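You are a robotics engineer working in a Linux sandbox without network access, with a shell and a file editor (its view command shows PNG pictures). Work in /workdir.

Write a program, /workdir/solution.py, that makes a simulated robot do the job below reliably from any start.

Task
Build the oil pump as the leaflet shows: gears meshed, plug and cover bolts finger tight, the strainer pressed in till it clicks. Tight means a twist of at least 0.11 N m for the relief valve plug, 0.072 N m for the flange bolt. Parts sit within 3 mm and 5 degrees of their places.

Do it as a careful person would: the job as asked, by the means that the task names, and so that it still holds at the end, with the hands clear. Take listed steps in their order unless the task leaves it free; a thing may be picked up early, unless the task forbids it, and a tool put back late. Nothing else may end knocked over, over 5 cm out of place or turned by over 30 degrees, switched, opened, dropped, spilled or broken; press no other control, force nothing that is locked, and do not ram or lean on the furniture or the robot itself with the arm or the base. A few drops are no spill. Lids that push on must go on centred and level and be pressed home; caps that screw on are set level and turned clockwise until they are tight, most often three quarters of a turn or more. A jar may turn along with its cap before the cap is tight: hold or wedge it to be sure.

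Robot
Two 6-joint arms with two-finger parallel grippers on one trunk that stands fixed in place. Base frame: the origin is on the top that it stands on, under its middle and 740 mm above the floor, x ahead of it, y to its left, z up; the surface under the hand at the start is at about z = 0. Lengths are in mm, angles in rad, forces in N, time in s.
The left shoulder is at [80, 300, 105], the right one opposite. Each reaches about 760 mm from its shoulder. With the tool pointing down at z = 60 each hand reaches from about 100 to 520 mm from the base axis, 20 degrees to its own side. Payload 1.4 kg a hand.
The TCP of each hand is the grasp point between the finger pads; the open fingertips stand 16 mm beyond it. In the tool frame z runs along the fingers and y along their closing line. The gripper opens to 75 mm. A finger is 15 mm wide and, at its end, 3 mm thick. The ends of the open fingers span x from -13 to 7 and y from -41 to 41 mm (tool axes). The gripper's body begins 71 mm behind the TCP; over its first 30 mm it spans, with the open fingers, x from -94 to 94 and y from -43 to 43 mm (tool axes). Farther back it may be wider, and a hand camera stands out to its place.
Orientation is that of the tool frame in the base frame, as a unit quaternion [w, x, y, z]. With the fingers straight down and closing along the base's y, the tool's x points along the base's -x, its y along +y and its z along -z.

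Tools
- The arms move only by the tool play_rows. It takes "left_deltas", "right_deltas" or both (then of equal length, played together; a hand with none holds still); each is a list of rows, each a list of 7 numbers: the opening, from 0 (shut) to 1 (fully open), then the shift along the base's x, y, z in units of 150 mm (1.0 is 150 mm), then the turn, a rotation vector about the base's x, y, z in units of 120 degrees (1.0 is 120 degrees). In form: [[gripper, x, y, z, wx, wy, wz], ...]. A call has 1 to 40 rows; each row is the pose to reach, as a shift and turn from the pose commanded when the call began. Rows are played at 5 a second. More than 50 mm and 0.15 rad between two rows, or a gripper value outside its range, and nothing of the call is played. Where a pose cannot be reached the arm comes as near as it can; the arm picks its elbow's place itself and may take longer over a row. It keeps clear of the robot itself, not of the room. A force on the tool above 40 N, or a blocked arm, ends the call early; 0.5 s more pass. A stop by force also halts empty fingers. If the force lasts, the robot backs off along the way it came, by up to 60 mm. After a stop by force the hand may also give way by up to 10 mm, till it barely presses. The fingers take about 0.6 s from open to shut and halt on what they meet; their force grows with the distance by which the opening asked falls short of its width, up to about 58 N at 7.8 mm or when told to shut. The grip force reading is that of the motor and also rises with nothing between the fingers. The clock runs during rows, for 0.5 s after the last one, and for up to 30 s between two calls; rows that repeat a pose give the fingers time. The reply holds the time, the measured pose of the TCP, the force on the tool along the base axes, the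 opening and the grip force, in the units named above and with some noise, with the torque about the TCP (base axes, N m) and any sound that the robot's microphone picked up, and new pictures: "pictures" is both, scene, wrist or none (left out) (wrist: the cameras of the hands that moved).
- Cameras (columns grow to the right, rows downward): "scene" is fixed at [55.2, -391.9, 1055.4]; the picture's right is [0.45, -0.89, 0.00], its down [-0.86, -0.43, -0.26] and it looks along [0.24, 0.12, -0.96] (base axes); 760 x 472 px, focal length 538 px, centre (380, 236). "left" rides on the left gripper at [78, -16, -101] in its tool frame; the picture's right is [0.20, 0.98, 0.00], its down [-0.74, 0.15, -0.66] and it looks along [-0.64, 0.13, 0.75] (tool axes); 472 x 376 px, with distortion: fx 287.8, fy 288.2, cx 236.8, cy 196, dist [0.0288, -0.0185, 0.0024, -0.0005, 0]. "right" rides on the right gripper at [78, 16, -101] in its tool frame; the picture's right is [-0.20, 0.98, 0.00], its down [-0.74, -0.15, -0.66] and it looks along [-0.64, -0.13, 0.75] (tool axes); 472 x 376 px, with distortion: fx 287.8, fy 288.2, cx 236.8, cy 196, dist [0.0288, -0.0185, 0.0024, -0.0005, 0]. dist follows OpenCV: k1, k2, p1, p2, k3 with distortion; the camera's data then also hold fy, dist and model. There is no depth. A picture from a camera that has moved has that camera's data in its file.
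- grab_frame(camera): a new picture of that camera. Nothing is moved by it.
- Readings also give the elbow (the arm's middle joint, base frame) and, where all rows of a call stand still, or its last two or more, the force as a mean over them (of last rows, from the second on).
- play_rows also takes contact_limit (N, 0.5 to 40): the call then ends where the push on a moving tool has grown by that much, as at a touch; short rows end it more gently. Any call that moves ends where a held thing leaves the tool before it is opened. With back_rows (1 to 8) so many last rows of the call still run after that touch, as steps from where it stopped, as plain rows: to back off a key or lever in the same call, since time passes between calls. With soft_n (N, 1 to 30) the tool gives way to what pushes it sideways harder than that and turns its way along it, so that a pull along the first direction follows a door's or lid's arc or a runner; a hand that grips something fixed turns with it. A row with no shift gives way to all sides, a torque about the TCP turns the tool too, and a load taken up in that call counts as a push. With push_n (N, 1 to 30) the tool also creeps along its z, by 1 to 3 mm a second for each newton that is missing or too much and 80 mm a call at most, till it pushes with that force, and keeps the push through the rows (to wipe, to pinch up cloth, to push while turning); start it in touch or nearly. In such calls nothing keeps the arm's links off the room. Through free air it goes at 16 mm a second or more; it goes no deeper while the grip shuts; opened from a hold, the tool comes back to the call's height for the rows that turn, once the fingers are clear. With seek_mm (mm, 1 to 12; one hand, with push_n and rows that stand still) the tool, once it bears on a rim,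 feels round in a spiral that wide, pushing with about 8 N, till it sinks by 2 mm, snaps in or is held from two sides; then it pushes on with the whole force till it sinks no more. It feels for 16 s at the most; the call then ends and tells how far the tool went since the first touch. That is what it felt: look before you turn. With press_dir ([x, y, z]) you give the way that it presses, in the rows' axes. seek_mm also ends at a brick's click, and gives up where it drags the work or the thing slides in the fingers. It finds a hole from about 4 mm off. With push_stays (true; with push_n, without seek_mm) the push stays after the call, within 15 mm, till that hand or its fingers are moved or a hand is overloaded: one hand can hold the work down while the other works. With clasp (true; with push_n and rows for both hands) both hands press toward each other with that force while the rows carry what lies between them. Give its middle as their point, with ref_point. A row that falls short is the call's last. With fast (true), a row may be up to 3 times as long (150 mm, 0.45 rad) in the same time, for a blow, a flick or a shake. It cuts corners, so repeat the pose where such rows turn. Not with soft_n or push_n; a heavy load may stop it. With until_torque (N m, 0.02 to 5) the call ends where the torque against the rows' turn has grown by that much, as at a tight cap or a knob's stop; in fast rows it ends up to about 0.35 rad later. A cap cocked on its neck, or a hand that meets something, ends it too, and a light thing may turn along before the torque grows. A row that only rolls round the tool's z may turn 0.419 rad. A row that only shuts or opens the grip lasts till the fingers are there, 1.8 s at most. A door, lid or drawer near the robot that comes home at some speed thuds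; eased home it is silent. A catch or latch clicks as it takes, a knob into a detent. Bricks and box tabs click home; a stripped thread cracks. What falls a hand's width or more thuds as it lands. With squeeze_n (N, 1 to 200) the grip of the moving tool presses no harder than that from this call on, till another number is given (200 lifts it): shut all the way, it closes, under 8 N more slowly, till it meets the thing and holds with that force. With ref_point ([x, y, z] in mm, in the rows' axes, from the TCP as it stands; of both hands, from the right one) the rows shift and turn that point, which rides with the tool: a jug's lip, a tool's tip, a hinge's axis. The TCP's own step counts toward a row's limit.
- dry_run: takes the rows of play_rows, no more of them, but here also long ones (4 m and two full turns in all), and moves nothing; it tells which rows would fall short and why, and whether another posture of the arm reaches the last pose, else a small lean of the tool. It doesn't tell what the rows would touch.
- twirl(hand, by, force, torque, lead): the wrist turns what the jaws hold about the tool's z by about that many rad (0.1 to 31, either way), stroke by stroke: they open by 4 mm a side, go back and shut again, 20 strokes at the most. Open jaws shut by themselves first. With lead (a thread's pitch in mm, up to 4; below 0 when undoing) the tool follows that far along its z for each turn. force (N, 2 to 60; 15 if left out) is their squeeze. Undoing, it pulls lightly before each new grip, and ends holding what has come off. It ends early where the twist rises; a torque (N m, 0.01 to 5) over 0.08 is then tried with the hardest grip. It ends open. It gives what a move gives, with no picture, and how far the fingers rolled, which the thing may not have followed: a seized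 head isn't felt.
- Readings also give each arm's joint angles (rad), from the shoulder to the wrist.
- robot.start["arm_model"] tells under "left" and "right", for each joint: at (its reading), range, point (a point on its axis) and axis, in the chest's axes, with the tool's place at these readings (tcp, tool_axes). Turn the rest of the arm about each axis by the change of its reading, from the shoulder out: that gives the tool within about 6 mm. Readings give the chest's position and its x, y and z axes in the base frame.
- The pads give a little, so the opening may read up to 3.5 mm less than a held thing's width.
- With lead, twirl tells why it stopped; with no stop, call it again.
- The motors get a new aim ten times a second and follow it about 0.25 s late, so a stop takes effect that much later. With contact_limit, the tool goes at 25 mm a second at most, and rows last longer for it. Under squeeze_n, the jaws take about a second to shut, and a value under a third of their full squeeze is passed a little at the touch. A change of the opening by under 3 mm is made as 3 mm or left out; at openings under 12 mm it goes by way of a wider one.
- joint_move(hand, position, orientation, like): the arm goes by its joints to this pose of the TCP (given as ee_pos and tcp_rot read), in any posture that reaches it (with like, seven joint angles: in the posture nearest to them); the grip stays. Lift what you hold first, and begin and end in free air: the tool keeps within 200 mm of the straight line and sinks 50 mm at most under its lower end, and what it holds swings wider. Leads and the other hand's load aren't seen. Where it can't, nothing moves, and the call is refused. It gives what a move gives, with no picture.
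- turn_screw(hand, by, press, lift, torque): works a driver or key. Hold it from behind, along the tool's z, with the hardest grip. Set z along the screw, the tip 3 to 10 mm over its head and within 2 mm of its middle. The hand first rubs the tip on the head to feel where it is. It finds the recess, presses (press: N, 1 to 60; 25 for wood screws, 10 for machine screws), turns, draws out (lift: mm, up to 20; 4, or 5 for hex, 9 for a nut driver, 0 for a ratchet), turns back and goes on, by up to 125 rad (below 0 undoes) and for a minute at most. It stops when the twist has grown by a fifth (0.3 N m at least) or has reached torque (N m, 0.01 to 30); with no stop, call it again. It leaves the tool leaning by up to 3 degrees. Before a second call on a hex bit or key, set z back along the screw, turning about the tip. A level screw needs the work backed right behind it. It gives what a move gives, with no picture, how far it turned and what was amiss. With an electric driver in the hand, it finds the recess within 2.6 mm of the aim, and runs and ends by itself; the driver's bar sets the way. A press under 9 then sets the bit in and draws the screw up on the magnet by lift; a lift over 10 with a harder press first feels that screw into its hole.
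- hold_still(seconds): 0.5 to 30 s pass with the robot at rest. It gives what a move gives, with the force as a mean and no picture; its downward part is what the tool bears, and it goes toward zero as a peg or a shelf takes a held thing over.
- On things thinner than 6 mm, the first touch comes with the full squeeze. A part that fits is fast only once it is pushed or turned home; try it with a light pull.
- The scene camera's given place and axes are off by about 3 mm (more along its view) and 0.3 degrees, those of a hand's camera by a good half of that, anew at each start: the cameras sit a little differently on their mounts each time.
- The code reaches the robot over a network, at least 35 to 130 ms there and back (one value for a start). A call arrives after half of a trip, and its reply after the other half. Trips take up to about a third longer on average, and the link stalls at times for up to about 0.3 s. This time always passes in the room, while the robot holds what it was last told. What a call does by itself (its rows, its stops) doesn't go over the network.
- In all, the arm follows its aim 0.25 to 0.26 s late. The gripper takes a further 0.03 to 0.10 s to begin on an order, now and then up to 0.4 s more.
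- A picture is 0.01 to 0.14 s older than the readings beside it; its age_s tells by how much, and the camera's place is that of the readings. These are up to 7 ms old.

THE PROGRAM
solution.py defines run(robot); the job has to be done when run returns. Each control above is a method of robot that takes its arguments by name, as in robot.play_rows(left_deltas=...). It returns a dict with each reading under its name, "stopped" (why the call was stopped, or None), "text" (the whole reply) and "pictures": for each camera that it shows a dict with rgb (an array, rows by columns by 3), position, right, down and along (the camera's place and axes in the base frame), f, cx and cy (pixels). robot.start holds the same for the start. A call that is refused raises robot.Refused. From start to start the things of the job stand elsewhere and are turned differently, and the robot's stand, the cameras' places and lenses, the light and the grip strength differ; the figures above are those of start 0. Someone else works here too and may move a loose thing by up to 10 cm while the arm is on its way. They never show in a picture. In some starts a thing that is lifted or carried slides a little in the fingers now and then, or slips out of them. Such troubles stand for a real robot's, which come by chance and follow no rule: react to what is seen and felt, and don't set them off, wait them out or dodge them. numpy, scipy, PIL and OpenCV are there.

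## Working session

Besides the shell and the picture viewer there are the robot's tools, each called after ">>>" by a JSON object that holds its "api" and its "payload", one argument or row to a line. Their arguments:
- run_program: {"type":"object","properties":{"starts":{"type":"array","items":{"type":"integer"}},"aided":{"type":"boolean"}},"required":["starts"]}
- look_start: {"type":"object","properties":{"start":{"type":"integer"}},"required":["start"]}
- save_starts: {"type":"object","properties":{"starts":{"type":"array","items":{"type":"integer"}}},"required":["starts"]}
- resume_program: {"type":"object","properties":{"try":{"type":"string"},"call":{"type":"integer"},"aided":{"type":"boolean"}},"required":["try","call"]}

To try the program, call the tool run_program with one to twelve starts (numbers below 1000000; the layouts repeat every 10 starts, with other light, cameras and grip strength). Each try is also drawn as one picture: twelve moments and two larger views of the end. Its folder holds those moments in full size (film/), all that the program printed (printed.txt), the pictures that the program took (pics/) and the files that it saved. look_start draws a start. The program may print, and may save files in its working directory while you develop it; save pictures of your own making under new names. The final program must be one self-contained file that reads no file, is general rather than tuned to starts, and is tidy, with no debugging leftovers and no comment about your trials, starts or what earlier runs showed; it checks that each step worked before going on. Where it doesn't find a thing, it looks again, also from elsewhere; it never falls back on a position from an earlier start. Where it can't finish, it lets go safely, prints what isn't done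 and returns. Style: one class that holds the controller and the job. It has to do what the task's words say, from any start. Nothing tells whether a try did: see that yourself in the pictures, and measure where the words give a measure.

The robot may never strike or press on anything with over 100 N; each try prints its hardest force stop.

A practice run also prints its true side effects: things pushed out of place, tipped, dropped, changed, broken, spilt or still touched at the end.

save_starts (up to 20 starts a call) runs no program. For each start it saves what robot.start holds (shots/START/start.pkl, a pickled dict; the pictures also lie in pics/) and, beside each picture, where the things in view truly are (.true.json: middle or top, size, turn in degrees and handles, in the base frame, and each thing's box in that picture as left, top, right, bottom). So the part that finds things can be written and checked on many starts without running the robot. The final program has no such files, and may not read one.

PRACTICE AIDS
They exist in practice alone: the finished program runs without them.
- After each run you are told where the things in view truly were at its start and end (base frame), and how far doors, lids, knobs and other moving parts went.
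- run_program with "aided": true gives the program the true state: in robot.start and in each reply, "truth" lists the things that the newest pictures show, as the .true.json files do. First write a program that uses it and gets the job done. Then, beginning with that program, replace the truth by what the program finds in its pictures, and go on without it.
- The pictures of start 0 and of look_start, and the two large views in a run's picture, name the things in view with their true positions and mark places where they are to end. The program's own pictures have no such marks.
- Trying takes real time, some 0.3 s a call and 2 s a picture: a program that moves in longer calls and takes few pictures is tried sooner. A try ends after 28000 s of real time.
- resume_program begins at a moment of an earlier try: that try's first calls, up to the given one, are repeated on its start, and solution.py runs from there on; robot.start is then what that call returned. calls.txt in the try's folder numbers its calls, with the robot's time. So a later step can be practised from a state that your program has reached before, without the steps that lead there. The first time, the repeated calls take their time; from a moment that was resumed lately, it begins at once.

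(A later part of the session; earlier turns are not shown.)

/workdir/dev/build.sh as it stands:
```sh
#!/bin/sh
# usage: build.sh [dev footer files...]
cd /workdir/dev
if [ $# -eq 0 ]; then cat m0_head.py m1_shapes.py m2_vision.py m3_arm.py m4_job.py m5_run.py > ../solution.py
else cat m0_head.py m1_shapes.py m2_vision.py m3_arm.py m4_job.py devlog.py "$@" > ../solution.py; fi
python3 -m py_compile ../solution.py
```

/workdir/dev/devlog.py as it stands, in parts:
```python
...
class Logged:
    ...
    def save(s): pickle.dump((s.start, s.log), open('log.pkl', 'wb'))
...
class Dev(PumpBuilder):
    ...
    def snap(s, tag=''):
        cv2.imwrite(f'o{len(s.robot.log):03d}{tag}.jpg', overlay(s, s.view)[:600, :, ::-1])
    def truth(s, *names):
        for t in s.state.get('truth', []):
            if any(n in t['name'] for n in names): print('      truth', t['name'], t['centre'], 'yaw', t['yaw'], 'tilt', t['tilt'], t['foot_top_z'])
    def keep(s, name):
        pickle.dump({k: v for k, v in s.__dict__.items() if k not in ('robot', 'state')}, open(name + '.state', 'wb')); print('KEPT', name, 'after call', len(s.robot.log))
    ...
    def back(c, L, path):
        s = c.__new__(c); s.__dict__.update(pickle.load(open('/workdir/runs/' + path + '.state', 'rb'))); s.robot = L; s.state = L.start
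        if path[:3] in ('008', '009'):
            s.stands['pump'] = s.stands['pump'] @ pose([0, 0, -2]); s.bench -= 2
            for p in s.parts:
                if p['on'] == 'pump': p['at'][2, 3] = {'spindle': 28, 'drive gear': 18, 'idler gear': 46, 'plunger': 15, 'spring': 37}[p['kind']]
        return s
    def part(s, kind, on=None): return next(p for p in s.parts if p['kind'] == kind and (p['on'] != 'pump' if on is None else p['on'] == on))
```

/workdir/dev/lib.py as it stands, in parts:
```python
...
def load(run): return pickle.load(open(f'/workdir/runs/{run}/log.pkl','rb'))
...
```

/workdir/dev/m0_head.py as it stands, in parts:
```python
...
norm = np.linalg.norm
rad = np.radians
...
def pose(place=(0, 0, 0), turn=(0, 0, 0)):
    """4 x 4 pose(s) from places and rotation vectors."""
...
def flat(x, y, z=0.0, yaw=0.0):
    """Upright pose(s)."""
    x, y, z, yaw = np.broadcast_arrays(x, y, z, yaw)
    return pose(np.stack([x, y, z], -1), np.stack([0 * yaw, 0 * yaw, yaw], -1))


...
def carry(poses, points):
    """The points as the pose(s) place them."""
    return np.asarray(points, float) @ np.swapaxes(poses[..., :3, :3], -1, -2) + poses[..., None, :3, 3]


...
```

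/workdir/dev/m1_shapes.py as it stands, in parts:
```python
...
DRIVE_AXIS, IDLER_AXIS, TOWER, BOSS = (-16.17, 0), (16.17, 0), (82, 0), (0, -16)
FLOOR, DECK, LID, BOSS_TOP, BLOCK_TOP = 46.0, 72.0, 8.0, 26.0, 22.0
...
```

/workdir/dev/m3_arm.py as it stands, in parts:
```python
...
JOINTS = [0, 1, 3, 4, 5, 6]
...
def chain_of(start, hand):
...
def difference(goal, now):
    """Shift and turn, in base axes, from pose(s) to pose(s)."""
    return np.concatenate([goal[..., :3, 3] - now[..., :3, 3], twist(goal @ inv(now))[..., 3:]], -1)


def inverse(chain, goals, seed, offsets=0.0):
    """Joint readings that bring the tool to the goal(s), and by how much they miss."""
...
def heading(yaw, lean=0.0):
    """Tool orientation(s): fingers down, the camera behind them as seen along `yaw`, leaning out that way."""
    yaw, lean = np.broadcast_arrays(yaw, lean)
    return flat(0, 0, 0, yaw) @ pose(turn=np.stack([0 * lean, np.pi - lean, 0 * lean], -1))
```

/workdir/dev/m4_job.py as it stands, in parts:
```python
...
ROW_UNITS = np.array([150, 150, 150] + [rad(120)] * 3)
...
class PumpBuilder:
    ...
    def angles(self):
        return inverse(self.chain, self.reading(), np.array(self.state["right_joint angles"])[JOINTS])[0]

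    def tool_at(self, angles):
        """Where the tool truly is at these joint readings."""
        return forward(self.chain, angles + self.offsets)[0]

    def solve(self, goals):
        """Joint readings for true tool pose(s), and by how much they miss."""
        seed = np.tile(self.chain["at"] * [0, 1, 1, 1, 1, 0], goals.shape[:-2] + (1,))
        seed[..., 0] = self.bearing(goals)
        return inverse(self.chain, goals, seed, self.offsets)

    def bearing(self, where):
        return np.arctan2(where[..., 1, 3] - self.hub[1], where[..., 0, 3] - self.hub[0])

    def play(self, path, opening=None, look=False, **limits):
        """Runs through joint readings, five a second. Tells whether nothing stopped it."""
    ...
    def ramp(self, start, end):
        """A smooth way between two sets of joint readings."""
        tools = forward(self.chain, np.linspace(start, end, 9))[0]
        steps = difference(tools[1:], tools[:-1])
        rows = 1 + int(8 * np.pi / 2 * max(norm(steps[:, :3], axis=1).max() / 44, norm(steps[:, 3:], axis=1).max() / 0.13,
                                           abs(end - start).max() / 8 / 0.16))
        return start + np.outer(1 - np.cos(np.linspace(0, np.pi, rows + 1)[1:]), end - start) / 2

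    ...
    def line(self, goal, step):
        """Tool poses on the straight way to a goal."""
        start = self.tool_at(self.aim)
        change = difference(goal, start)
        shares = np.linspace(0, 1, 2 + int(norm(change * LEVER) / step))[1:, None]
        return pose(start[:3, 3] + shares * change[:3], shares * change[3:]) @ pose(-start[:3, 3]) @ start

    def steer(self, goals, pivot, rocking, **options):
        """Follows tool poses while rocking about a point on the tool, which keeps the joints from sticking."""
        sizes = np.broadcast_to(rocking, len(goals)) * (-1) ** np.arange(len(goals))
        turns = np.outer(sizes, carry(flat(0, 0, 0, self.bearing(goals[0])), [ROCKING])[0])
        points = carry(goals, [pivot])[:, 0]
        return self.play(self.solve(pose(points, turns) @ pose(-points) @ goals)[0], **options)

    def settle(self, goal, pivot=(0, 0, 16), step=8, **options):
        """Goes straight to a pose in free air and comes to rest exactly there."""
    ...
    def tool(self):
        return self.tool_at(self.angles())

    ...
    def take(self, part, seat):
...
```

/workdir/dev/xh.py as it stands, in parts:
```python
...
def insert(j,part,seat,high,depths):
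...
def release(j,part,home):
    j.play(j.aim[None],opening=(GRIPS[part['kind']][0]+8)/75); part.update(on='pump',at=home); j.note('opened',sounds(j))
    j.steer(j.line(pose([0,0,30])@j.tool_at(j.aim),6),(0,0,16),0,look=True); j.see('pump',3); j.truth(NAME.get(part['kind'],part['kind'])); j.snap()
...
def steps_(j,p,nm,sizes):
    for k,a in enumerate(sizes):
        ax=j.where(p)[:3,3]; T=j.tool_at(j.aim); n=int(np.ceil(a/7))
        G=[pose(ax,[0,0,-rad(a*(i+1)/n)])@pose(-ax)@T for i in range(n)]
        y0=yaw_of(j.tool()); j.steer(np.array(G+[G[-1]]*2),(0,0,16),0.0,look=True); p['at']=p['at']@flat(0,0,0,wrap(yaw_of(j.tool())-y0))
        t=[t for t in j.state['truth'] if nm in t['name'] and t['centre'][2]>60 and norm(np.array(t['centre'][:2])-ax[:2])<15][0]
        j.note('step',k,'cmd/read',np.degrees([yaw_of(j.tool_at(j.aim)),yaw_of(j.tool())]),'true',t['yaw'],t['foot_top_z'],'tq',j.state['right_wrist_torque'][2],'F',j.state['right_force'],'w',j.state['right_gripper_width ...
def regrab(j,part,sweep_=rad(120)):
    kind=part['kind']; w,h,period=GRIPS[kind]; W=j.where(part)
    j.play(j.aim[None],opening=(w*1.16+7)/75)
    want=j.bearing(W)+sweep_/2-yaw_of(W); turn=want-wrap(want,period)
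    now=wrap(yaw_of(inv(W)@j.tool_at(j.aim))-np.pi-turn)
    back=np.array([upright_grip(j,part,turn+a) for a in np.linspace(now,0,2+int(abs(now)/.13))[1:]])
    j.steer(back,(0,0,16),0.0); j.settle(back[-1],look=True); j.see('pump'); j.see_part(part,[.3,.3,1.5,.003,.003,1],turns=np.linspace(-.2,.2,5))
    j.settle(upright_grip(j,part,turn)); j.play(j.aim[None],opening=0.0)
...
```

>>> {"api": "resume_program", "payload": {
  "try": "015_start0",
  "call": 287,
  "aided": true
}}

```text
start 0: the program ran to its end; ended at 916 s after 57 calls; force stops 0; side effects: pump bolt is still touched; picture: runs/016_start0/film.png
truly, at the start (base frame, mm): idler spindle middle [186.0, -94.0, 30.0], turned -53.0 degrees; drive gear middle [153.0, -50.0, 33.0], turned -53.0 degrees; idler gear middle [225.0, 8.0, 13.0], turned -65.0 degrees; relief plunger middle [216.0, -134.0, 25.0], turned -53.0 degrees; relief spring middle [170.0, -169.0, 25.0], turned -53.0 degrees; pump cover middle [601.0, -254.0, 13.0], turned -34.0 degrees; dowel middle [107.0, -85.0, 24.0], turned -53.0 degrees; dowel middle [137.0, -125.0, 24.0], turned -53.0 degrees; relief valve plug middle [411.0, -375.0, 27.0], turned -14.0 degrees; oil strainer middle [493.0, -398.0, 44.0], turned -14.0 degrees; flange bolt middle [387.0, -428.0, 25.0], turned -14.0 degrees; flange bolt middle [426.0, -438.0, 25.0], turned 3.0 degrees; flange bolt middle [465.0, -448.0, 25.0], turned 20.0 degrees; flange bolt middle [504.0, -457.0, 25.0], turned 37.0 degrees; bolt block middle [453.0, -411.0, 11.0], turned -14.0 degrees; pump leaflet middle [499.0, 80.0, 133.0], turned -47.0 degrees
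truly, at the end (base frame, mm): pump cover middle [365.0, -153.0, 85.0], turned -44.0 degrees; dowel middle [373.0, -117.0, 70.0], turned -56.0 degrees; dowel middle [399.0, -143.0, 70.0], turned -76.0 degrees; relief valve plug middle [422.0, -210.0, 74.0], turned 32.0 degrees; oil strainer middle [493.0, -398.0, 44.0], turned -14.0 degrees; flange bolt middle [412.0, -161.0, 77.0], turned 44.0 degrees; flange bolt middle [427.0, -438.0, 25.0], turned 3.0 degrees; flange bolt middle [465.0, -448.0, 25.0], turned 20.0 degrees; flange bolt middle [504.0, -458.0, 25.0], turned 37.0 degrees; pump leaflet middle [499.0, 80.0, 133.0], turned -47.0 degrees; bolt block middle [454.0, -411.0, 11.0], turned -14.0 degrees; wide parts block middle [161.0, -106.0, 11.0], turned -54.0 degrees
   2.03] w 15.40 tq 0.09 [6.1, 1.2, 1.0] [] 
KEPT o after call 24
[27|860] see pump 0.70 [-0.27 -1.04  0.04 -0.11  0.05 -1.3 ]
[27|860] part bolt 0.71 [ 0.04  0.06 -0.33 -0.02 -0.01  7.32]
[30|866] step 0 cmd/read [-137.68 -136.84] true 13.00 [65.0, 91.0] tq 0.04 F [-9.0, -4.1, 0.3] w 11.80 lag6 0.74 []
[31|868] step 1 cmd/read [-157.68 -156.85] true -7.00 [65.0, 91.0] tq 0.05 F [-8.4, -2.7, -1.3] w 11.80 lag6 0.90 []
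[32|870] step 2 cmd/read [-177.68 -176.87] true -27.00 [65.0, 91.0] tq 0.05 F [3.4, 0.7, 1.6] w 11.80 lag6 0.90 []
[33|871] step 3 cmd/read [162.32 163.05] true -47.00 [65.0, 91.0] tq 0.06 F [7.4, 2.0, 4.0] w 11.80 lag6 0.72 []
[34|873] step 4 cmd/read [142.32 143.29] true -67.00 [65.0, 91.0] tq 0.05 F [6.2, 2.1, 3.1] w 11.80 lag6 1.11 []
[35|874] step 5 cmd/read [122.32 123.28] true -87.00 [65.0, 91.0] tq 0.09 F [5.6, 2.2, 4.3] w 11.80 lag6 1.14 []
[38|882] see pump 0.69 [ 0.37 -0.46  0.08 -0.02  0.03 -0.26]
[38|882] part bolt 0.76 [-0.1   0.01 -0.53  0.03 -0.02 -0.13]
[41|887] step 0 cmd/read [-136.6  -135.87] true -106.00 [65.0, 91.0] tq 0.08 F [-8.4, -4.1, -0.8] w 11.80 lag6 0.64 []
[42|889] step 1 cmd/read [-156.6 -155.8] true -126.00 [65.0, 91.0] tq 0.06 F [-6.4, -3.0, 0.2] w 11.80 lag6 0.72 []
[43|890] step 2 cmd/read [-176.6  -175.85] true -146.00 [65.0, 91.0] tq 0.08 F [6.5, 1.8, 3.0] w 11.80 lag6 0.82 []
[44|892] step 3 cmd/read [163.4  164.21] true -166.00 [65.0, 91.0] tq 0.05 F [-2.0, 0.3, 0.0] w 11.80 lag6 0.88 []
[45|893] step 4 cmd/read [143.4  144.22] true 174.00 [65.0, 90.0] tq 0.04 F [0.3, 0.9, 0.7] w 11.80 lag6 0.96 []
[46|895] step 5 cmd/read [123.4  124.35] true 154.00 [65.0, 90.0] tq 0.05 F [4.8, 1.1, 1.6] w 11.80 lag6 1.09 []
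[49|902] see pump 0.68 [-0.11 -0.24 -0.01  0.02 -0.07  0.  ]
[49|902] part bolt 0.68 [ 0.07 -0.05 -0.56  0.02  0.02 -0.25]
[52|908] step 0 cmd/read [-136.02 -135.04] true 143.00 [65.0, 90.0] tq 0.07 F [-8.6, -5.1, -1.6] w 15.40 lag6 0.91 []
[53|910] step 1 cmd/read [-156.02 -154.99] true 123.00 [64.0, 90.0] tq 0.09 F [-7.5, -3.6, 0.4] w 15.40 lag6 0.88 []
[54|911] step 2 cmd/read [-176.02 -174.93] true 103.00 [64.0, 90.0] tq 0.07 F [5.1, 0.9, 0.8] w 15.40 lag6 0.87 []
[55|913] step 3 cmd/read [163.98 165.16] true 83.00 [64.0, 90.0] tq 0.04 F [7.2, 1.7, 1.9] w 15.40 lag6 0.88 []
[56|914] step 4 cmd/read [143.98 145.34] true 64.00 [64.0, 90.0] tq 0.07 F [7.7, 1.3, 1.4] w 15.40 lag6 1.14 []
[57|916] step 5 cmd/read [123.98 125.27] true 44.00 [64.0, 90.0] tq 0.05 F [6.0, 1.8, 0.3] w 15.40 lag6 1.11 []
```

```bash
cd /workdir; cut -c1-170 runs/016_start0/printed.txt | head -36
```

```text
[1|767] see pump 0.85 [-3.42 -0.56  0.1   0.09  0.27  1.22]
[3|772] see pump 0.75 [ 2.45  0.    0.1   0.02 -0.21  0.9 ]
[3|772] part bolt 0.84 [-0.1   0.27 -0.21  0.01  0.    5.09]
[4|776] stroke -136.60 z 70.52 err [ 2.66  3.34  1.16 -1.06  0.47  7.56] w 15.20 tq 0.03 [7.5, 2.5, -0.4] [] [(-87.0, 0, [71.0, 97.0])]
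[6|783] stroke -131.48 z 70.06 err [ 2.48  1.84  1.13 -0.59  0.48  1.86] w 15.40 tq 0.09 [6.9, 2.2, -0.2] [] 
[8|791] stroke -179.74 z 69.44 err [ 2.85  3.64 -0.3  -0.76  0.43  2.19] w 11.90 tq 0.05 [5.3, 0.6, 1.9] [] [(-36.0, 0, [70.0, 96.0])]
[9|795] see pump 0.64 [ 1.04  1.77 -0.58  0.21 -0.31 -0.79]
[9|795] part bolt 0.79 [ 0.08  0.08  0.32 -0.02 -0.    2.13]
[10|799] stroke -179.42 z 69.13 err [ 1.89  2.7   0.95 -0.66  0.53  2.65] w 15.40 tq 0.03 [5.5, 1.6, 1.3] [] [(148.0, 0, [70.0, 95.0])]
[12|807] stroke -181.99 z 68.50 err [ 3.48  3.15  0.03 -0.75  0.57  2.05] w 15.20 tq 0.09 [5.3, 2.3, 2.2] [] 
[14|814] stroke -179.83 z 67.87 err [ 3.46  4.07 -0.5  -0.65  0.79  2.12] w 11.90 tq 0.05 [4.1, 2.1, 2.9] [] [(144.0, 0, [68.0, 94.0])]
[15|818] see pump 0.60 [-0.8  -0.54 -0.84  0.34 -0.18  1.2 ]
[15|818] part bolt 0.81 [ 0.11 -0.09  0.1   0.03  0.02  6.36]
[16|823] stroke -172.87 z 67.37 err [ 4.23  4.04 -0.6  -0.87  0.92  9.69] w 11.90 tq 0.05 [5.3, 1.4, 3.3] [] [(-29.0, 0, [68.0, 94.0])]
[18|829] stroke -134.88 z 66.90 err [ 2.62  1.84  1.22 -0.38  0.43  1.93] w 15.40 tq 0.07 [5.6, 0.3, 0.8] [] 
[20|837] stroke -180.66 z 66.27 err [ 2.5   1.12  0.19 -0.53  0.29  1.37] w 15.40 tq 0.06 [5.7, 2.1, 1.3] [] [(15.0, 0, [67.0, 92.0])]
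[21|841] see pump 0.62 [ 0.79  0.45 -0.95  0.31 -0.25 -0.52]
[21|841] part bolt 0.73 [ 0.05  0.    0.13 -0.03  0.01 -3.07]
[22|845] stroke -182.95 z 65.77 err [ 4.34  4.14 -0.52 -0.56  0.89 -1.49] w 11.90 tq 0.09 [4.7, 1.3, 2.8] [] [(-160.0, 0, [66.0, 92.0])]
[24|853] stroke -172.80 z 65.17 err [ 1.98  2.1   0.7  -0.47  0.3   2.03] w 15.40 tq 0.09 [6.1, 1.2, 1.0] [] 
KEPT o after call 24
[27|860] see pump 0.70 [-0.27 -1.04  0.04 -0.11  0.05 -1.3 ]
[27|860] part bolt 0.71 [ 0.04  0.06 -0.33 -0.02 -0.01  7.32]
[30|866] step 0 cmd/read [-137.68 -136.84] true 13.00 [65.0, 91.0] tq 0.04 F [-9.0, -4.1, 0.3] w 11.80 lag6 0.74 []
[31|868] step 1 cmd/read [-157.68 -156.85] true -7.00 [65.0, 91.0] tq 0.05 F [-8.4, -2.7, -1.3] w 11.80 lag6 0.90 []
[32|870] step 2 cmd/read [-177.68 -176.87] true -27.00 [65.0, 91.0] tq 0.05 F [3.4, 0.7, 1.6] w 11.80 lag6 0.90 []
[33|871] step 3 cmd/read [162.32 163.05] true -47.00 [65.0, 91.0] tq 0.06 F [7.4, 2.0, 4.0] w 11.80 lag6 0.72 []
[34|873] step 4 cmd/read [142.32 143.29] true -67.00 [65.0, 91.0] tq 0.05 F [6.2, 2.1, 3.1] w 11.80 lag6 1.11 []
[35|874] step 5 cmd/read [122.32 123.28] true -87.00 [65.0, 91.0] tq 0.09 F [5.6, 2.2, 4.3] w 11.80 lag6 1.14 []
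[38|882] see pump 0.69 [ 0.37 -0.46  0.08 -0.02  0.03 -0.26]
[38|882] part bolt 0.76 [-0.1   0.01 -0.53  0.03 -0.02 -0.13]
[41|887] step 0 cmd/read [-136.6  -135.87] true -106.00 [65.0, 91.0] tq 0.08 F [-8.4, -4.1, -0.8] w 11.80 lag6 0.64 []
[42|889] step 1 cmd/read [-156.6 -155.8] true -126.00 [65.0, 91.0] tq 0.06 F [-6.4, -3.0, 0.2] w 11.80 lag6 0.72 []
[43|890] step 2 cmd/read [-176.6  -175.85] true -146.00 [65.0, 91.0] tq 0.08 F [6.5, 1.8, 3.0] w 11.80 lag6 0.82 []
[44|892] step 3 cmd/read [163.4  164.21] true -166.00 [65.0, 91.0] tq 0.05 F [-2.0, 0.3, 0.0] w 11.80 lag6 0.88 []
[45|893] step 4 cmd/read [143.4  144.22] true 174.00 [65.0, 90.0] tq 0.04 F [0.3, 0.9, 0.7] w 11.80 lag6 0.96 []
```

```bash
cd /workdir/dev; cat > x11.py <<'EOF'
def run(robot):
    L=Logged(robot); j=Dev.back(L,'016_start0/o')
    try:
        j.aim=j.angles(); p=j.part('bolt','pump'); p['at']=p['at']@flat(0,0,0.5,0.15)
        regrab(j,p); steps_(j,p,'bolt',[20,20]+[10]*8)
        regrab(j,p); steps_(j,p,'bolt',[10]*4+[6]*8); j.play(j.aim[None],opening=24/75)
        j.steer(j.line(pose([0,0,30])@j.tool_at(j.aim),6),(0,0,16),0); j.keep('p')
        p=j.part('strainer'); seat=flat(*BOSS,DECK+BOSS_TOP); j.take(p,seat); j.snap(); j.truth('strainer')
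        s=insert(j,p,seat,0,(3,7,11,15,19,23,27,31)); release(j,p,pose([0,0,-14])@s); j.keep('q')
    finally: L.save()
EOF
./build.sh xh.py x11.py
```

```text
(no output)
```

>>> {"api": "resume_program", "payload": {
  "try": "016_start0",
  "call": 344,
  "aided": true
}}

```text
start 0: the program ran to its end; ended at 1024 s after 53 calls; force stops 0; side effects: none; picture: runs/017_start0/film.png
truly, at the start (base frame, mm): idler spindle middle [186.0, -94.0, 30.0], turned -53.0 degrees; drive gear middle [153.0, -50.0, 33.0], turned -53.0 degrees; idler gear middle [225.0, 8.0, 13.0], turned -65.0 degrees; relief plunger middle [216.0, -134.0, 25.0], turned -53.0 degrees; relief spring middle [170.0, -169.0, 25.0], turned -53.0 degrees; pump cover middle [601.0, -254.0, 13.0], turned -34.0 degrees; dowel middle [107.0, -85.0, 24.0], turned -53.0 degrees; dowel middle [137.0, -125.0, 24.0], turned -53.0 degrees; relief valve plug middle [411.0, -375.0, 27.0], turned -14.0 degrees; oil strainer middle [493.0, -398.0, 44.0], turned -14.0 degrees; flange bolt middle [387.0, -428.0, 25.0], turned -14.0 degrees; flange bolt middle [426.0, -438.0, 25.0], turned 3.0 degrees; flange bolt middle [465.0, -448.0, 25.0], turned 20.0 degrees; flange bolt middle [504.0, -457.0, 25.0], turned 37.0 degrees; bolt block middle [453.0, -411.0, 11.0], turned -14.0 degrees; pump leaflet middle [499.0, 80.0, 133.0], turned -47.0 degrees
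truly, at the end (base frame, mm): pump cover middle [365.0, -153.0, 85.0], turned -44.0 degrees; relief valve plug middle [422.0, -210.0, 74.0], turned 32.0 degrees; oil strainer middle [354.0, -164.0, 119.0], turned 33.0 degrees; flange bolt middle [427.0, -438.0, 25.0], turned 3.0 degrees; flange bolt middle [466.0, -448.0, 25.0], turned 20.0 degrees; flange bolt middle [504.0, -458.0, 25.0], turned 37.0 degrees; wide parts block middle [161.0, -106.0, 11.0], turned -54.0 degrees; pump leaflet middle [499.0, 80.0, 133.0], turned -47.0 degrees; bolt block middle [454.0, -411.0, 11.0], turned -14.0 degrees
 [50.0, 123.0]
[40|989] spin 75.00 0.10
[41|994] see pump 0.81 [ 2.15  3.15 -0.29  0.63  0.31  0.66]
[41|994] part strainer 0.70 [ 0.08  0.02 -0.08  0.03  0.06 -0.2 ]
[42|997] see pump 0.79 [-1.68 -2.17 -0.11 -0.22  0.23 -0.19]
[42|997] part strainer 0.71 [-0.   -0.04 -0.04 -0.14  0.07 -0.94]
[42|997] hover [ 3.    0.12  3.42 -0.01 -0.46 -0.85]
[43|1000] see pump 0.77 [-0.42 -0.4   0.16 -0.04  0.06 -0.09]
[43|1000] part strainer 0.69 [ 0.04  0.01 -0.03  0.1  -0.06  0.22]
[43|1000] hover [-0.71 -0.23  2.98  0.21  0.06  0.06]
[44|1003] see pump 0.79 [ 0.63  0.64  0.67 -0.11 -0.1   0.17]
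[44|1003] depth 3 [ 0.22 -0.41 -2.8   0.1  -0.32  0.  ] [-3.2, -2.2, -4.6] []
      truth oil strainer [354.0, -165.0, 131.0] yaw 33.0 tilt 1 [96.0, 167.0]
[45|1005] see pump 0.80 [-0.5  -0.77 -0.23  0.12  0.11 -0.18]
[45|1005] depth 7 [ 0.36  0.28 -6.49 -0.1  -0.08  0.14] [-0.5, 0.1, -0.7] []
      truth oil strainer [354.0, -164.0, 127.0] yaw 33.0 tilt 1 [92.0, 163.0]
[46|1008] see pump 0.79 [-0.26 -0.16 -0.14 -0.    0.05  0.15]
[46|1008] depth 11 [  0.74   0.07 -10.16   0.3   -0.02  -0.19] [4.3, 2.1, 2.1] []
      truth oil strainer [354.0, -165.0, 123.0] yaw 33.0 tilt 1 [88.0, 159.0]
[47|1010] see pump 0.80 [ 0.05 -0.13 -0.3  -0.09 -0.   -0.03]
[47|1010] depth 15 [  0.96   0.13 -12.98   0.19  -0.24  -0.07] [1.3, 0.8, 1.7] []
      truth oil strainer [354.0, -165.0, 121.0] yaw 33.0 tilt 1 [85.0, 156.0]
[48|1013] see pump 0.81 [-0.41 -0.52 -0.57 -0.01  0.16 -0.1 ]
[48|1013] depth 19 [  1.05   0.   -13.44  -0.09  -0.68   0.01] [2.3, 1.9, 10.5] []
      truth oil strainer [354.0, -165.0, 120.0] yaw 33.0 tilt 1 [85.0, 155.0]
[49|1015] see pump 0.81 [-0.38 -0.22 -1.14  0.01  0.2  -0.08]
[49|1015] depth 23 [  1.24   0.58 -14.73  -0.11  -0.99  -0.  ] [-5.3, 0.3, 14.6] ['heard: snap']
      truth oil strainer [354.0, -164.0, 119.0] yaw 33.0 tilt 0 [84.0, 154.0]
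[50|1018] see pump 0.80 [-0.6  -0.28 -1.54 -0.31  0.15  0.18]
[50|1018] depth 27 [  2.17   1.03 -15.14   0.29  -1.72  -0.  ] [-5.2, -1.9, 20.1] []
      truth oil strainer [354.0, -164.0, 119.0] yaw 33.0 tilt 0 [84.0, 154.0]
[51|1021] see pump 0.80 [-2.06 -0.36 -3.63 -0.2   0.48 -0.  ]
[51|1021] depth 31 [  2.57   0.77 -15.62   0.05  -1.95  -0.02] [-3.4, -2.9, 24.4] []
      truth oil strainer [354.0, -164.0, 119.0] yaw 33.0 tilt 0 [84.0, 154.0]
[52|1022] opened []
[53|1024] see pump 0.70 [ 3.66  0.8  -0.2   0.06  0.46 -0.33]
      truth oil strainer [354.0, -164.0, 119.0] yaw 33.0 tilt 0 [84.0, 154.0]
KEPT q after call 53
```

```bash
cd /workdir; cut -c1-150 runs/017_start0/printed.txt | head -44
```

```text
[3|924] see pump 0.66 [-0.12 -1.03  0.24 -0.12  0.03 -1.47]
[3|924] part bolt 0.73 [-0.25 -0.13 -1.37 -0.   -0.01  8.45]
[6|930] step 0 cmd/read [-128.86 -127.99] true 22.00 [64.0, 90.0] tq 0.05 F [-8.2, -5.0, 0.0] w 11.80 lag6 0.75 []
[7|932] step 1 cmd/read [-148.86 -147.97] true 2.00 [64.0, 90.0] tq 0.06 F [-9.2, -4.6, -1.1] w 11.80 lag6 0.83 []
[8|933] step 2 cmd/read [-158.86 -157.66] true -7.00 [64.0, 90.0] tq 0.08 F [5.6, 3.0, 2.0] w 11.80 lag6 1.19 []
[9|934] step 3 cmd/read [-168.86 -167.58] true -17.00 [64.0, 90.0] tq 0.13 F [-2.8, -1.5, 0.5] w 11.80 lag6 1.21 []
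[10|936] step 4 cmd/read [-178.86 -176.64] true -26.00 [64.0, 90.0] tq 0.27 F [0.9, 0.1, 0.2] w 11.80 lag6 2.09 []
[11|937] step 5 cmd/read [171.14 173.95] true -35.00 [64.0, 90.0] tq 0.36 F [7.0, 2.9, 3.8] w 11.80 lag6 2.76 []
[12|938] step 6 cmd/read [161.14 164.81] true -42.00 [64.0, 90.0] tq 0.53 F [7.5, 2.1, 3.6] w 11.90 lag6 3.64 []
[13|940] step 7 cmd/read [151.14 154.83] true -46.00 [64.0, 90.0] tq 0.56 F [6.5, 3.4, 4.0] w 12.40 lag6 3.52 []
[14|941] step 8 cmd/read [141.14 144.23] true -47.00 [64.0, 90.0] tq 0.37 F [7.0, 3.1, 1.7] w 13.20 lag6 2.98 []
[15|943] step 9 cmd/read [131.14 132.92] true -47.00 [64.0, 90.0] tq 0.27 F [6.7, 1.8, 1.0] w 13.40 lag6 1.83 []
[18|950] see pump 0.69 [ 0.26 -0.25 -0.19  0.01  0.01  0.04]
[18|950] part bolt 0.71 [ -0.03  -0.05  -0.45   0.    -0.02 -29.14]
[21|958] step 0 cmd/read [-145.02 -141.42] true -47.00 [64.0, 90.0] tq 0.56 F [-9.4, -4.1, -1.2] w 12.00 lag6 3.49 []
[22|959] step 1 cmd/read [-155.02 -151.95] true -48.00 [64.0, 90.0] tq 0.46 F [5.4, 0.5, 0.8] w 13.00 lag6 2.99 []
[23|961] step 2 cmd/read [-165.02 -162.75] true -48.00 [64.0, 90.0] tq 0.34 F [-1.6, -0.4, 0.3] w 13.40 lag6 2.24 []
[24|962] step 3 cmd/read [-175.02 -173.66] true -48.00 [64.0, 90.0] tq 0.16 F [-9.6, -3.4, -1.4] w 13.40 lag6 1.23 []
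[25|963] step 4 cmd/read [178.98 179.8 ] true -48.00 [64.0, 90.0] tq 0.01 F [7.7, 2.5, 2.2] w 13.10 lag6 0.81 []
[26|964] step 5 cmd/read [172.98 173.14] true -48.00 [64.0, 90.0] tq -0.05 F [6.9, 1.9, 2.9] w 12.60 lag6 0.12 []
[27|966] step 6 cmd/read [166.98 166.53] true -48.00 [64.0, 90.0] tq -0.16 F [8.3, 2.7, 1.9] w 12.00 lag6 -0.44 []
[28|967] step 7 cmd/read [160.98 162.35] true -48.00 [64.0, 90.0] tq 0.24 F [9.1, 1.8, 1.8] w 11.80 lag6 1.18 []
[29|968] step 8 cmd/read [154.98 158.48] true -48.00 [64.0, 90.0] tq 0.55 F [5.7, 2.0, 1.1] w 11.90 lag6 3.35 []
[30|969] step 9 cmd/read [148.98 152.32] true -49.00 [64.0, 90.0] tq 0.58 F [6.6, 3.3, 1.5] w 12.40 lag6 3.25 []
[31|970] step 10 cmd/read [142.98 145.83] true -49.00 [64.0, 90.0] tq 0.48 F [7.4, 3.1, 2.2] w 13.00 lag6 2.76 []
[32|972] step 11 cmd/read [136.98 139.59] true -49.00 [64.0, 90.0] tq 0.38 F [7.2, 1.8, 1.6] w 13.30 lag6 2.33 []
KEPT p after call 34
[34|974] grip strainer [ 0. 14.] 3.97
[35|977] see bolt block 0.68 [ 2.27 -3.28 -1.88 -0.66 -0.2   0.16]
[35|977] grip strainer [ 0. 14.] 3.94
[36|981] see bolt block 0.72 [-0.09  1.7   1.22  0.   -0.1  -0.06]
[38|986] see bolt block 0.70 [-0.43 -0.06  0.16 -0.06 -0.13  0.15]
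[38|986] shut 55.70 57.90 [0.33 0.23 0.5  0.1  0.13 0.15]
[38|986] part strainer 0.73 [-0.16  0.06  0.22 -0.12 -0.04 -0.54]
[40|989] part strainer 0.74 [ 0.08  0.   -0.02  0.01 -0.09 -0.95]
      truth oil strainer [498.0, -399.0, 86.0] yaw -14.0 tilt 2 [50.0, 123.0]
[40|989] spin 75.00 0.10
[41|994] see pump 0.81 [ 2.15  3.15 -0.29  0.63  0.31  0.66]
[41|994] part strainer 0.70 [ 0.08  0.02 -0.08  0.03  0.06 -0.2 ]
[42|997] see pump 0.79 [-1.68 -2.17 -0.11 -0.22  0.23 -0.19]
[42|997] part strainer 0.71 [-0.   -0.04 -0.04 -0.14  0.07 -0.94]
[42|997] hover [ 3.    0.12  3.42 -0.01 -0.46 -0.85]
[43|1000] see pump 0.77 [-0.42 -0.4   0.16 -0.04  0.06 -0.09]
[43|1000] part strainer 0.69 [ 0.04  0.01 -0.03  0.1  -0.06  0.22]
```

```bash
cd /workdir
cat > dev/t7.py <<'EOF'
from lib import *
CH=[('008',30),('009',63),('010',18),('011',72),('012',12),('013',19),('014',58),('015',15),('016',57),('017',53)]
def rd(s): return pose(s["right_ee_pos"], Rotation.from_quat(np.roll(s["right_tcp_rot"], -1)).as_rotvec())
st=load('008_start0')[0]; ch=chain_of(st,'right'); C=rd(st); rows=[]
for r,n in CH:
    for i,(name,k,rep) in enumerate(load(r+'_start0')[1][:n]):
        if 'right_deltas' not in k: continue
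        D=np.array(k['right_deltas'])[:,1:]*ROW_UNITS
        P=pose(C[:3,3]+D[:,:3],D[:,3:])@pose(-C[:3,3])@C
        q=inverse(ch,rd(rep),np.array(rep['right_joint angles'])[JOINTS])[0]
        Q=inverse(ch,P[-10:],q)[0]; C=rd(rep) if rep['stopped'] else P[-1]
        if len(D)>=10 and abs(Q[-8]-Q[-7]).max()>.01 and abs(Q[-8]-Q[-6]).max()<.02 and norm(P[-1,:3,3]-P[-8,:3,3])<2:
            amp=(Q[-9]-Q[-8])/2*1000
            rows.append((r,i+1,(q-Q[-1])*1000,amp,difference(rd(rep),C),len(D),q))
pickle.dump(rows,open('/tmp/settle.pkl','wb'))
np.set_printoptions(precision=1)
for r in rows[:60]: print(r[0],r[1],r[5],'dq',r[2],'amp',r[3].round(),'d',r[4][:3])
E=np.array([r[2] for r in rows]); print(len(E),E.mean(0),E.std(0)); print(np.array([r[4][:3] for r in rows]).std(0))
EOF
cd dev; python3 t7.py
```

```text
008 18 12 dq [ 2.7  1.5  1.7  2.1 -0.8 -1. ] amp [-13.  33. -31.  31. -23. -24.] d [-1.2 -0.6 -0.6]
008 19 12 dq [ 0.9 -2.7  5.6  1.2 -2.9 -2.8] amp [-13.  33. -31.  32. -23. -24.] d [-1.5 -1.4 -0.5]
008 24 11 dq [-2.8 -0.3  1.   1.  -2.7  0.1] amp [ 11. -41.  55. -47.  23.  22.] d [-0.2 -0.7 -0.1]
008 25 16 dq [-1.2  4.1 -0.1  0.8 -3.5  0.4] amp [-11.  40. -53.  47. -23. -22.] d [-0.3  0.1 -1.3]
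009 2 12 dq [-1.3 -2.1  3.6 -5.1 -3.5 -4.4] amp [ -9.  36. -47.  45. -23. -21.] d [ 0.3  0.1 -0.3]
009 8 12 dq [1.1 1.  2.2 2.8 1.2 0.8] amp [-12.  32. -33.  34. -24. -23.] d [-0.5 -1.2 -0.6]
009 9 12 dq [ 3.7  1.7  2.8  1.3 -0.   1. ] amp [-12.  32. -34.  35. -24. -23.] d [-1.4 -0.8 -1. ]
009 23 12 dq [ 0.4  4.2 -1.8  5.  -0.7  1.7] amp [ -9.  34. -47.  46. -23. -20.] d [-0.7 -0.7 -0.8]
009 24 12 dq [ 1.2  3.4 -5.1  3.3  0.   3.7] amp [ -9.  33. -47.  47. -23. -20.] d [-0.3  0.7  0. ]
009 29 13 dq [ 2.  -2.7  4.7 -7.8  0.3  0.3] amp [ 10. -39.  51. -46.  23.  21.] d [ 0.4  0.9 -0.4]
009 30 10 dq [-1.7  1.5  0.3 -4.8 -4.  -1.6] amp [-10.  39. -51.  46. -23. -21.] d [ 1.   0.4 -0.8]
009 31 10 dq [ 1.   2.7 -2.7 -3.8  0.2  4.3] amp [-10.  39. -51.  46. -22. -21.] d [ 1.2  1.1 -0.5]
009 37 12 dq [ 1.9 -0.6  2.9  1.1 -0.7  1.6] amp [-16.  35. -30.  30. -26. -24.] d [-1.2 -0.4 -0.5]
009 38 12 dq [-0.5 -0.   0.4  4.7 -2.7 -0.7] amp [-16.  35. -31.  31. -26. -24.] d [-1.1 -0.7 -0. ]
009 43 13 dq [ 1.5 -1.6  6.6 -2.1  0.2 -0.8] amp [ 10. -40.  57. -51.  25.  19.] d [-1.1  0.2 -1. ]
009 44 10 dq [-1.2  3.1 -2.7  2.8 -2.2  2.5] amp [-10.  40. -57.  51. -24. -19.] d [-0.   0.  -0.4]
009 45 10 dq [-0.4  0.9 -0.7  0.3 -1.5  0.1] amp [-10.  40. -57.  51. -24. -19.] d [ 0.1  0.1 -0.2]
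009 51 12 dq [-0.8  1.9 -1.9  7.8 -0.9  3.9] amp [-20.  38. -24.  20. -26. -28.] d [-1.  -1.   0.3]
009 52 12 dq [ 0.4  2.2 -1.4  4.9 -0.7  3.5] amp [-20.  39. -25.  20. -26. -28.] d [-0.8 -0.5  0. ]
009 57 13 dq [-0.7  1.7 -4.1  4.2 -0.   0.7] amp [ 11. -39.  55. -50.  25.  19.] d [ 0.  -0.2  0.4]
009 58 11 dq [ 0.3 -0.1  4.3  0.2 -1.2 -0.4] amp [ 11. -39.  55. -50.  25.  19.] d [-1.1  0.  -1. ]
009 59 11 dq [ 1.1  0.2 -2.5  3.1  0.3  3. ] amp [ 11. -39.  55. -50.  26.  19.] d [-0.3  0.4  0.5]
010 2 17 dq [-0.2  0.5 -3.7  3.8  1.7  3.8] amp [ 11. -32.  46. -48.  26.  19.] d [ 0.  -0.2  0.8]
010 3 12 dq [-0.1 -1.4  6.5  0.4 -0.3  3.1] amp [-11.  32. -45.  48. -26. -20.] d [-2.   0.5 -1. ]
010 8 13 dq [ 1.   0.5 -3.6  1.3 -0.4  3.1] amp [ 10. -38.  54. -50.  25.  18.] d [0.4 0.7 0.7]
010 9 11 dq [ 1.  -1.   1.1 -1.7  4.4  3.2] amp [ 10. -38.  53. -49.  25.  19.] d [ 0.2 -0.2  0.1]
010 17 11 dq [-0.6 -1.4  0.3  3.5 -1.4  4.2] amp [  9. -41.  59. -52.  23.  20.] d [-0.9 -0.   0.6]
010 18 13 dq [ 0.1  0.6  2.8  0.7 -0.6  1.2] amp [  9. -39.  57. -51.  23.  20.] d [-0.8 -0.  -0.8]
011 2 10 dq [ 0.6  1.6  3.1  3.2 -2.2  3.3] amp [-11.  33. -49.  48. -26. -22.] d [-1.8  0.1 -1.2]
011 3 10 dq [-0.2 -2.   0.5 -0.5 -1.7  3.3] amp [-11.  32. -49.  48. -26. -22.] d [-0.2  0.3  0.5]
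011 8 10 dq [-0.7  1.8 -5.9  1.4 -1.9  5.8] amp [-11.  32. -49.  48. -25. -23.] d [0.7 0.5 0.7]
011 9 10 dq [ 0.7 -0.2 -0.7 -1.1 -2.2  5. ] amp [-11.  32. -49.  48. -26. -23.] d [0.  0.8 0.1]
011 14 10 dq [ 0.8 -2.1  2.3 -0.5 -1.   6.4] amp [-11.  32. -49.  48. -26. -23.] d [-0.8  0.4  0.1]
011 15 10 dq [-0.4 -0.2  2.   2.2 -3.4  5.2] amp [-11.  32. -48.  48. -26. -23.] d [-1.3  0.1 -0.5]
011 20 10 dq [-1.2 -1.4 -2.4  0.8 -2.4  0.9] amp [-11.  32. -48.  48. -26. -23.] d [0.3 0.1 1. ]
011 21 10 dq [ 0.8 -1.3  2.3 -0.6 -1.3  4.2] amp [-11.  31. -48.  48. -26. -23.] d [-0.7  0.4 -0.2]
011 26 10 dq [ 3.   0.6 -7.   3.3 -2.3  3. ] amp [-11.  31. -48.  48. -26. -23.] d [0.3 1.8 1.4]
011 27 10 dq [ 0.8 -0.2 -0.6  4.  -2.6  3.3] amp [-11.  31. -48.  48. -26. -23.] d [-1.1  0.5  0.2]
011 32 10 dq [ 0.   1.3 -4.1  4.7 -4.4  5.5] amp [-11.  31. -48.  48. -26. -23.] d [-0.6  0.7  0.4]
011 33 10 dq [ 2.7 -1.6  2.8  0.7 -2.1  6.8] amp [-12.  31. -48.  48. -26. -23.] d [-1.4  1.  -0.2]
011 38 10 dq [-1.  -1.7  2.5 -0.9 -2.9  4. ] amp [-12.  31. -47.  48. -26. -23.] d [-0.6 -0.  -0.2]
011 39 10 dq [ 1.4 -0.5 -1.3  5.6 -0.2  4.1] amp [-12.  31. -47.  48. -26. -23.] d [-1.3  0.2  0.6]
011 44 10 dq [-0.3  1.3 -3.4  3.6 -1.8  4.2] amp [-12.  31. -47.  48. -26. -23.] d [-0.3  0.2  0.3]
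011 45 10 dq [ 2.3 -0.3  2.4  2.9 -1.5  1.3] amp [-12.  31. -47.  47. -26. -23.] d [-1.6  0.6 -0.5]
011 50 10 dq [ 3.1  2.6 -5.3  3.9 -2.5  4.2] amp [-12.  31. -47.  48. -26. -23.] d [-0.3  1.7  0.3]
011 51 10 dq [ 1.7 -1.2  5.1  1.5 -3.8  2.2] amp [-12.  30. -47.  47. -26. -23.] d [-2.   0.6 -0.9]
011 56 10 dq [ 2.  -3.4  0.9  1.  -2.   3.4] amp [-12.  30. -47.  48. -26. -23.] d [-0.9  0.9  0.9]
011 57 10 dq [ 0.5 -0.2 -1.2  1.7 -2.6  3.3] amp [-12.  30. -47.  47. -26. -23.] d [-0.4  0.5  0.2]
011 62 10 dq [ 1.9 -0.1 -0.4 -0.6  2.7  3.5] amp [-12.  30. -46.  47. -26. -23.] d [0.  0.3 0.2]
011 63 10 dq [ 0.4 -0.7  3.1  2.1 -2.2  4.9] amp [-12.  30. -46.  47. -26. -23.] d [-1.6  0.  -0.5]
011 68 10 dq [ 2.6 -2.1  6.5  2.3 -2.8  3.3] amp [-12.  30. -46.  47. -26. -23.] d [-2.6  0.6 -0.9]
011 69 10 dq [ 0.  -0.1  0.6  3.3  0.1  3.9] amp [-12.  30. -47.  47. -26. -23.] d [-1.  -0.4 -0. ]
012 2 10 dq [ 1.9 -2.6  7.5 -2.8  4.1  7.7] amp [-12.  30. -46.  47. -26. -23.] d [-1.4 -0.4 -0.7]
012 3 10 dq [ 0.4 -0.6 -4.1  1.3 -2.4  6.4] amp [-12.  30. -46.  47. -26. -23.] d [0.2 0.8 1.1]
012 8 10 dq [ 2.4 -0.7 -3.1 -3.   3.5  7.5] amp [-12.  30. -46.  47. -26. -24.] d [1.1 0.9 1.1]
012 9 11 dq [ 1.6 -4.5  2.6 -2.8  2.   6.3] amp [ 12. -29.  45. -47.  26.  24.] d [-0.2  0.3  1. ]
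013 3 10 dq [  1.   -3.4   1.5  -4.5   2.4 -31.5] amp [-10.  34. -51.  49. -25. -22.] d [ 1.9 -0.5  0.8]
013 4 10 dq [  2.   -7.7  12.6  -9.9   3.7 -36.9] amp [-10.  34. -51.  48. -25. -22.] d [ 0.8 -1.  -0.2]
013 11 10 dq [ -2.   -6.9  11.8  -9.8   4.2 -29.3] amp [-11.  33. -50.  48. -25. -22.] d [ 1.2 -2.1 -0.3]
013 12 13 dq [  0.5  -3.5   5.7  -3.4   4.  -37.5] amp [ 10. -34.  51. -49.  25.  22.] d [ 1.1 -1.6  0. ]
92 [  1.3  -1.1   2.8   0.1  -0.6 -10.3] [ 2.1  3.2  5.4  3.9  2.2 16.5]
[0.8 0.8 0.7]
```

```bash
cd /workdir/dev; cat > x12.py <<'EOF'
def run(robot):
    L=Logged(robot); j=Dev(L); rng=np.random.default_rng(1)
    geo=lambda a,b,n: np.r_[np.geomspace(a,b,n),0]
    V={'A':([-.016,-.024,-.008],np.linspace(1.5,0,9)),'B':([-.016,-.024,-.008],geo(1.4,.2,14)),'C':([-.02,-.018,-.01],geo(1.2,.3,10)),
       'D':([-.02,-.018,-.01],geo(1.3,.25,18)),'E':([-.02,-.018,-.01],np.repeat(geo(1.0,.2,7),2))}
    for place,lean in (((380,-170,130),0),((590,-270,90),25)):
        P=pose(place); G=P@heading(j.bearing(P),rad(lean)); j.play(j.ramp(j.aim,j.solve(G)[0])); R={k:[] for k in V}
        for t in range(8):
            d=rng.normal(size=3)*[3,3,4]
            for k,(rock,s) in V.items():
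                line=np.array([pose(d*u)@G for u in (1,1,1,.5,0)]); goals=np.r_[line,[G]*len(s)]
                sz=np.r_[[0,0,0,.7,.7],s]*(-1)**(np.arange(len(goals))[::-1]//(2 if k=='E' else 1))
                turns=np.outer(sz,carry(flat(0,0,0,j.bearing(G)),[rock])[0]); pts=carry(goals,[(0,0,16)])[:,0]
                j.play(j.solve(pose(pts,turns)@pose(-pts)@goals)[0])
                R[k].append(np.r_[(j.angles()-j.aim)*1000,carry(j.tool(),[(0,0,20)])[0]-carry(G,[(0,0,20)])[0]])
        np.set_printoptions(precision=1)
        for k in V: E=np.array(R[k]); print(k,'mean',E.mean(0)[:6],E.mean(0)[6:],'sd',E.std(0)[:6],np.round(E.std(0)[6:],2).tolist())
EOF
./build.sh x12.py
```

```text
(no output)
```

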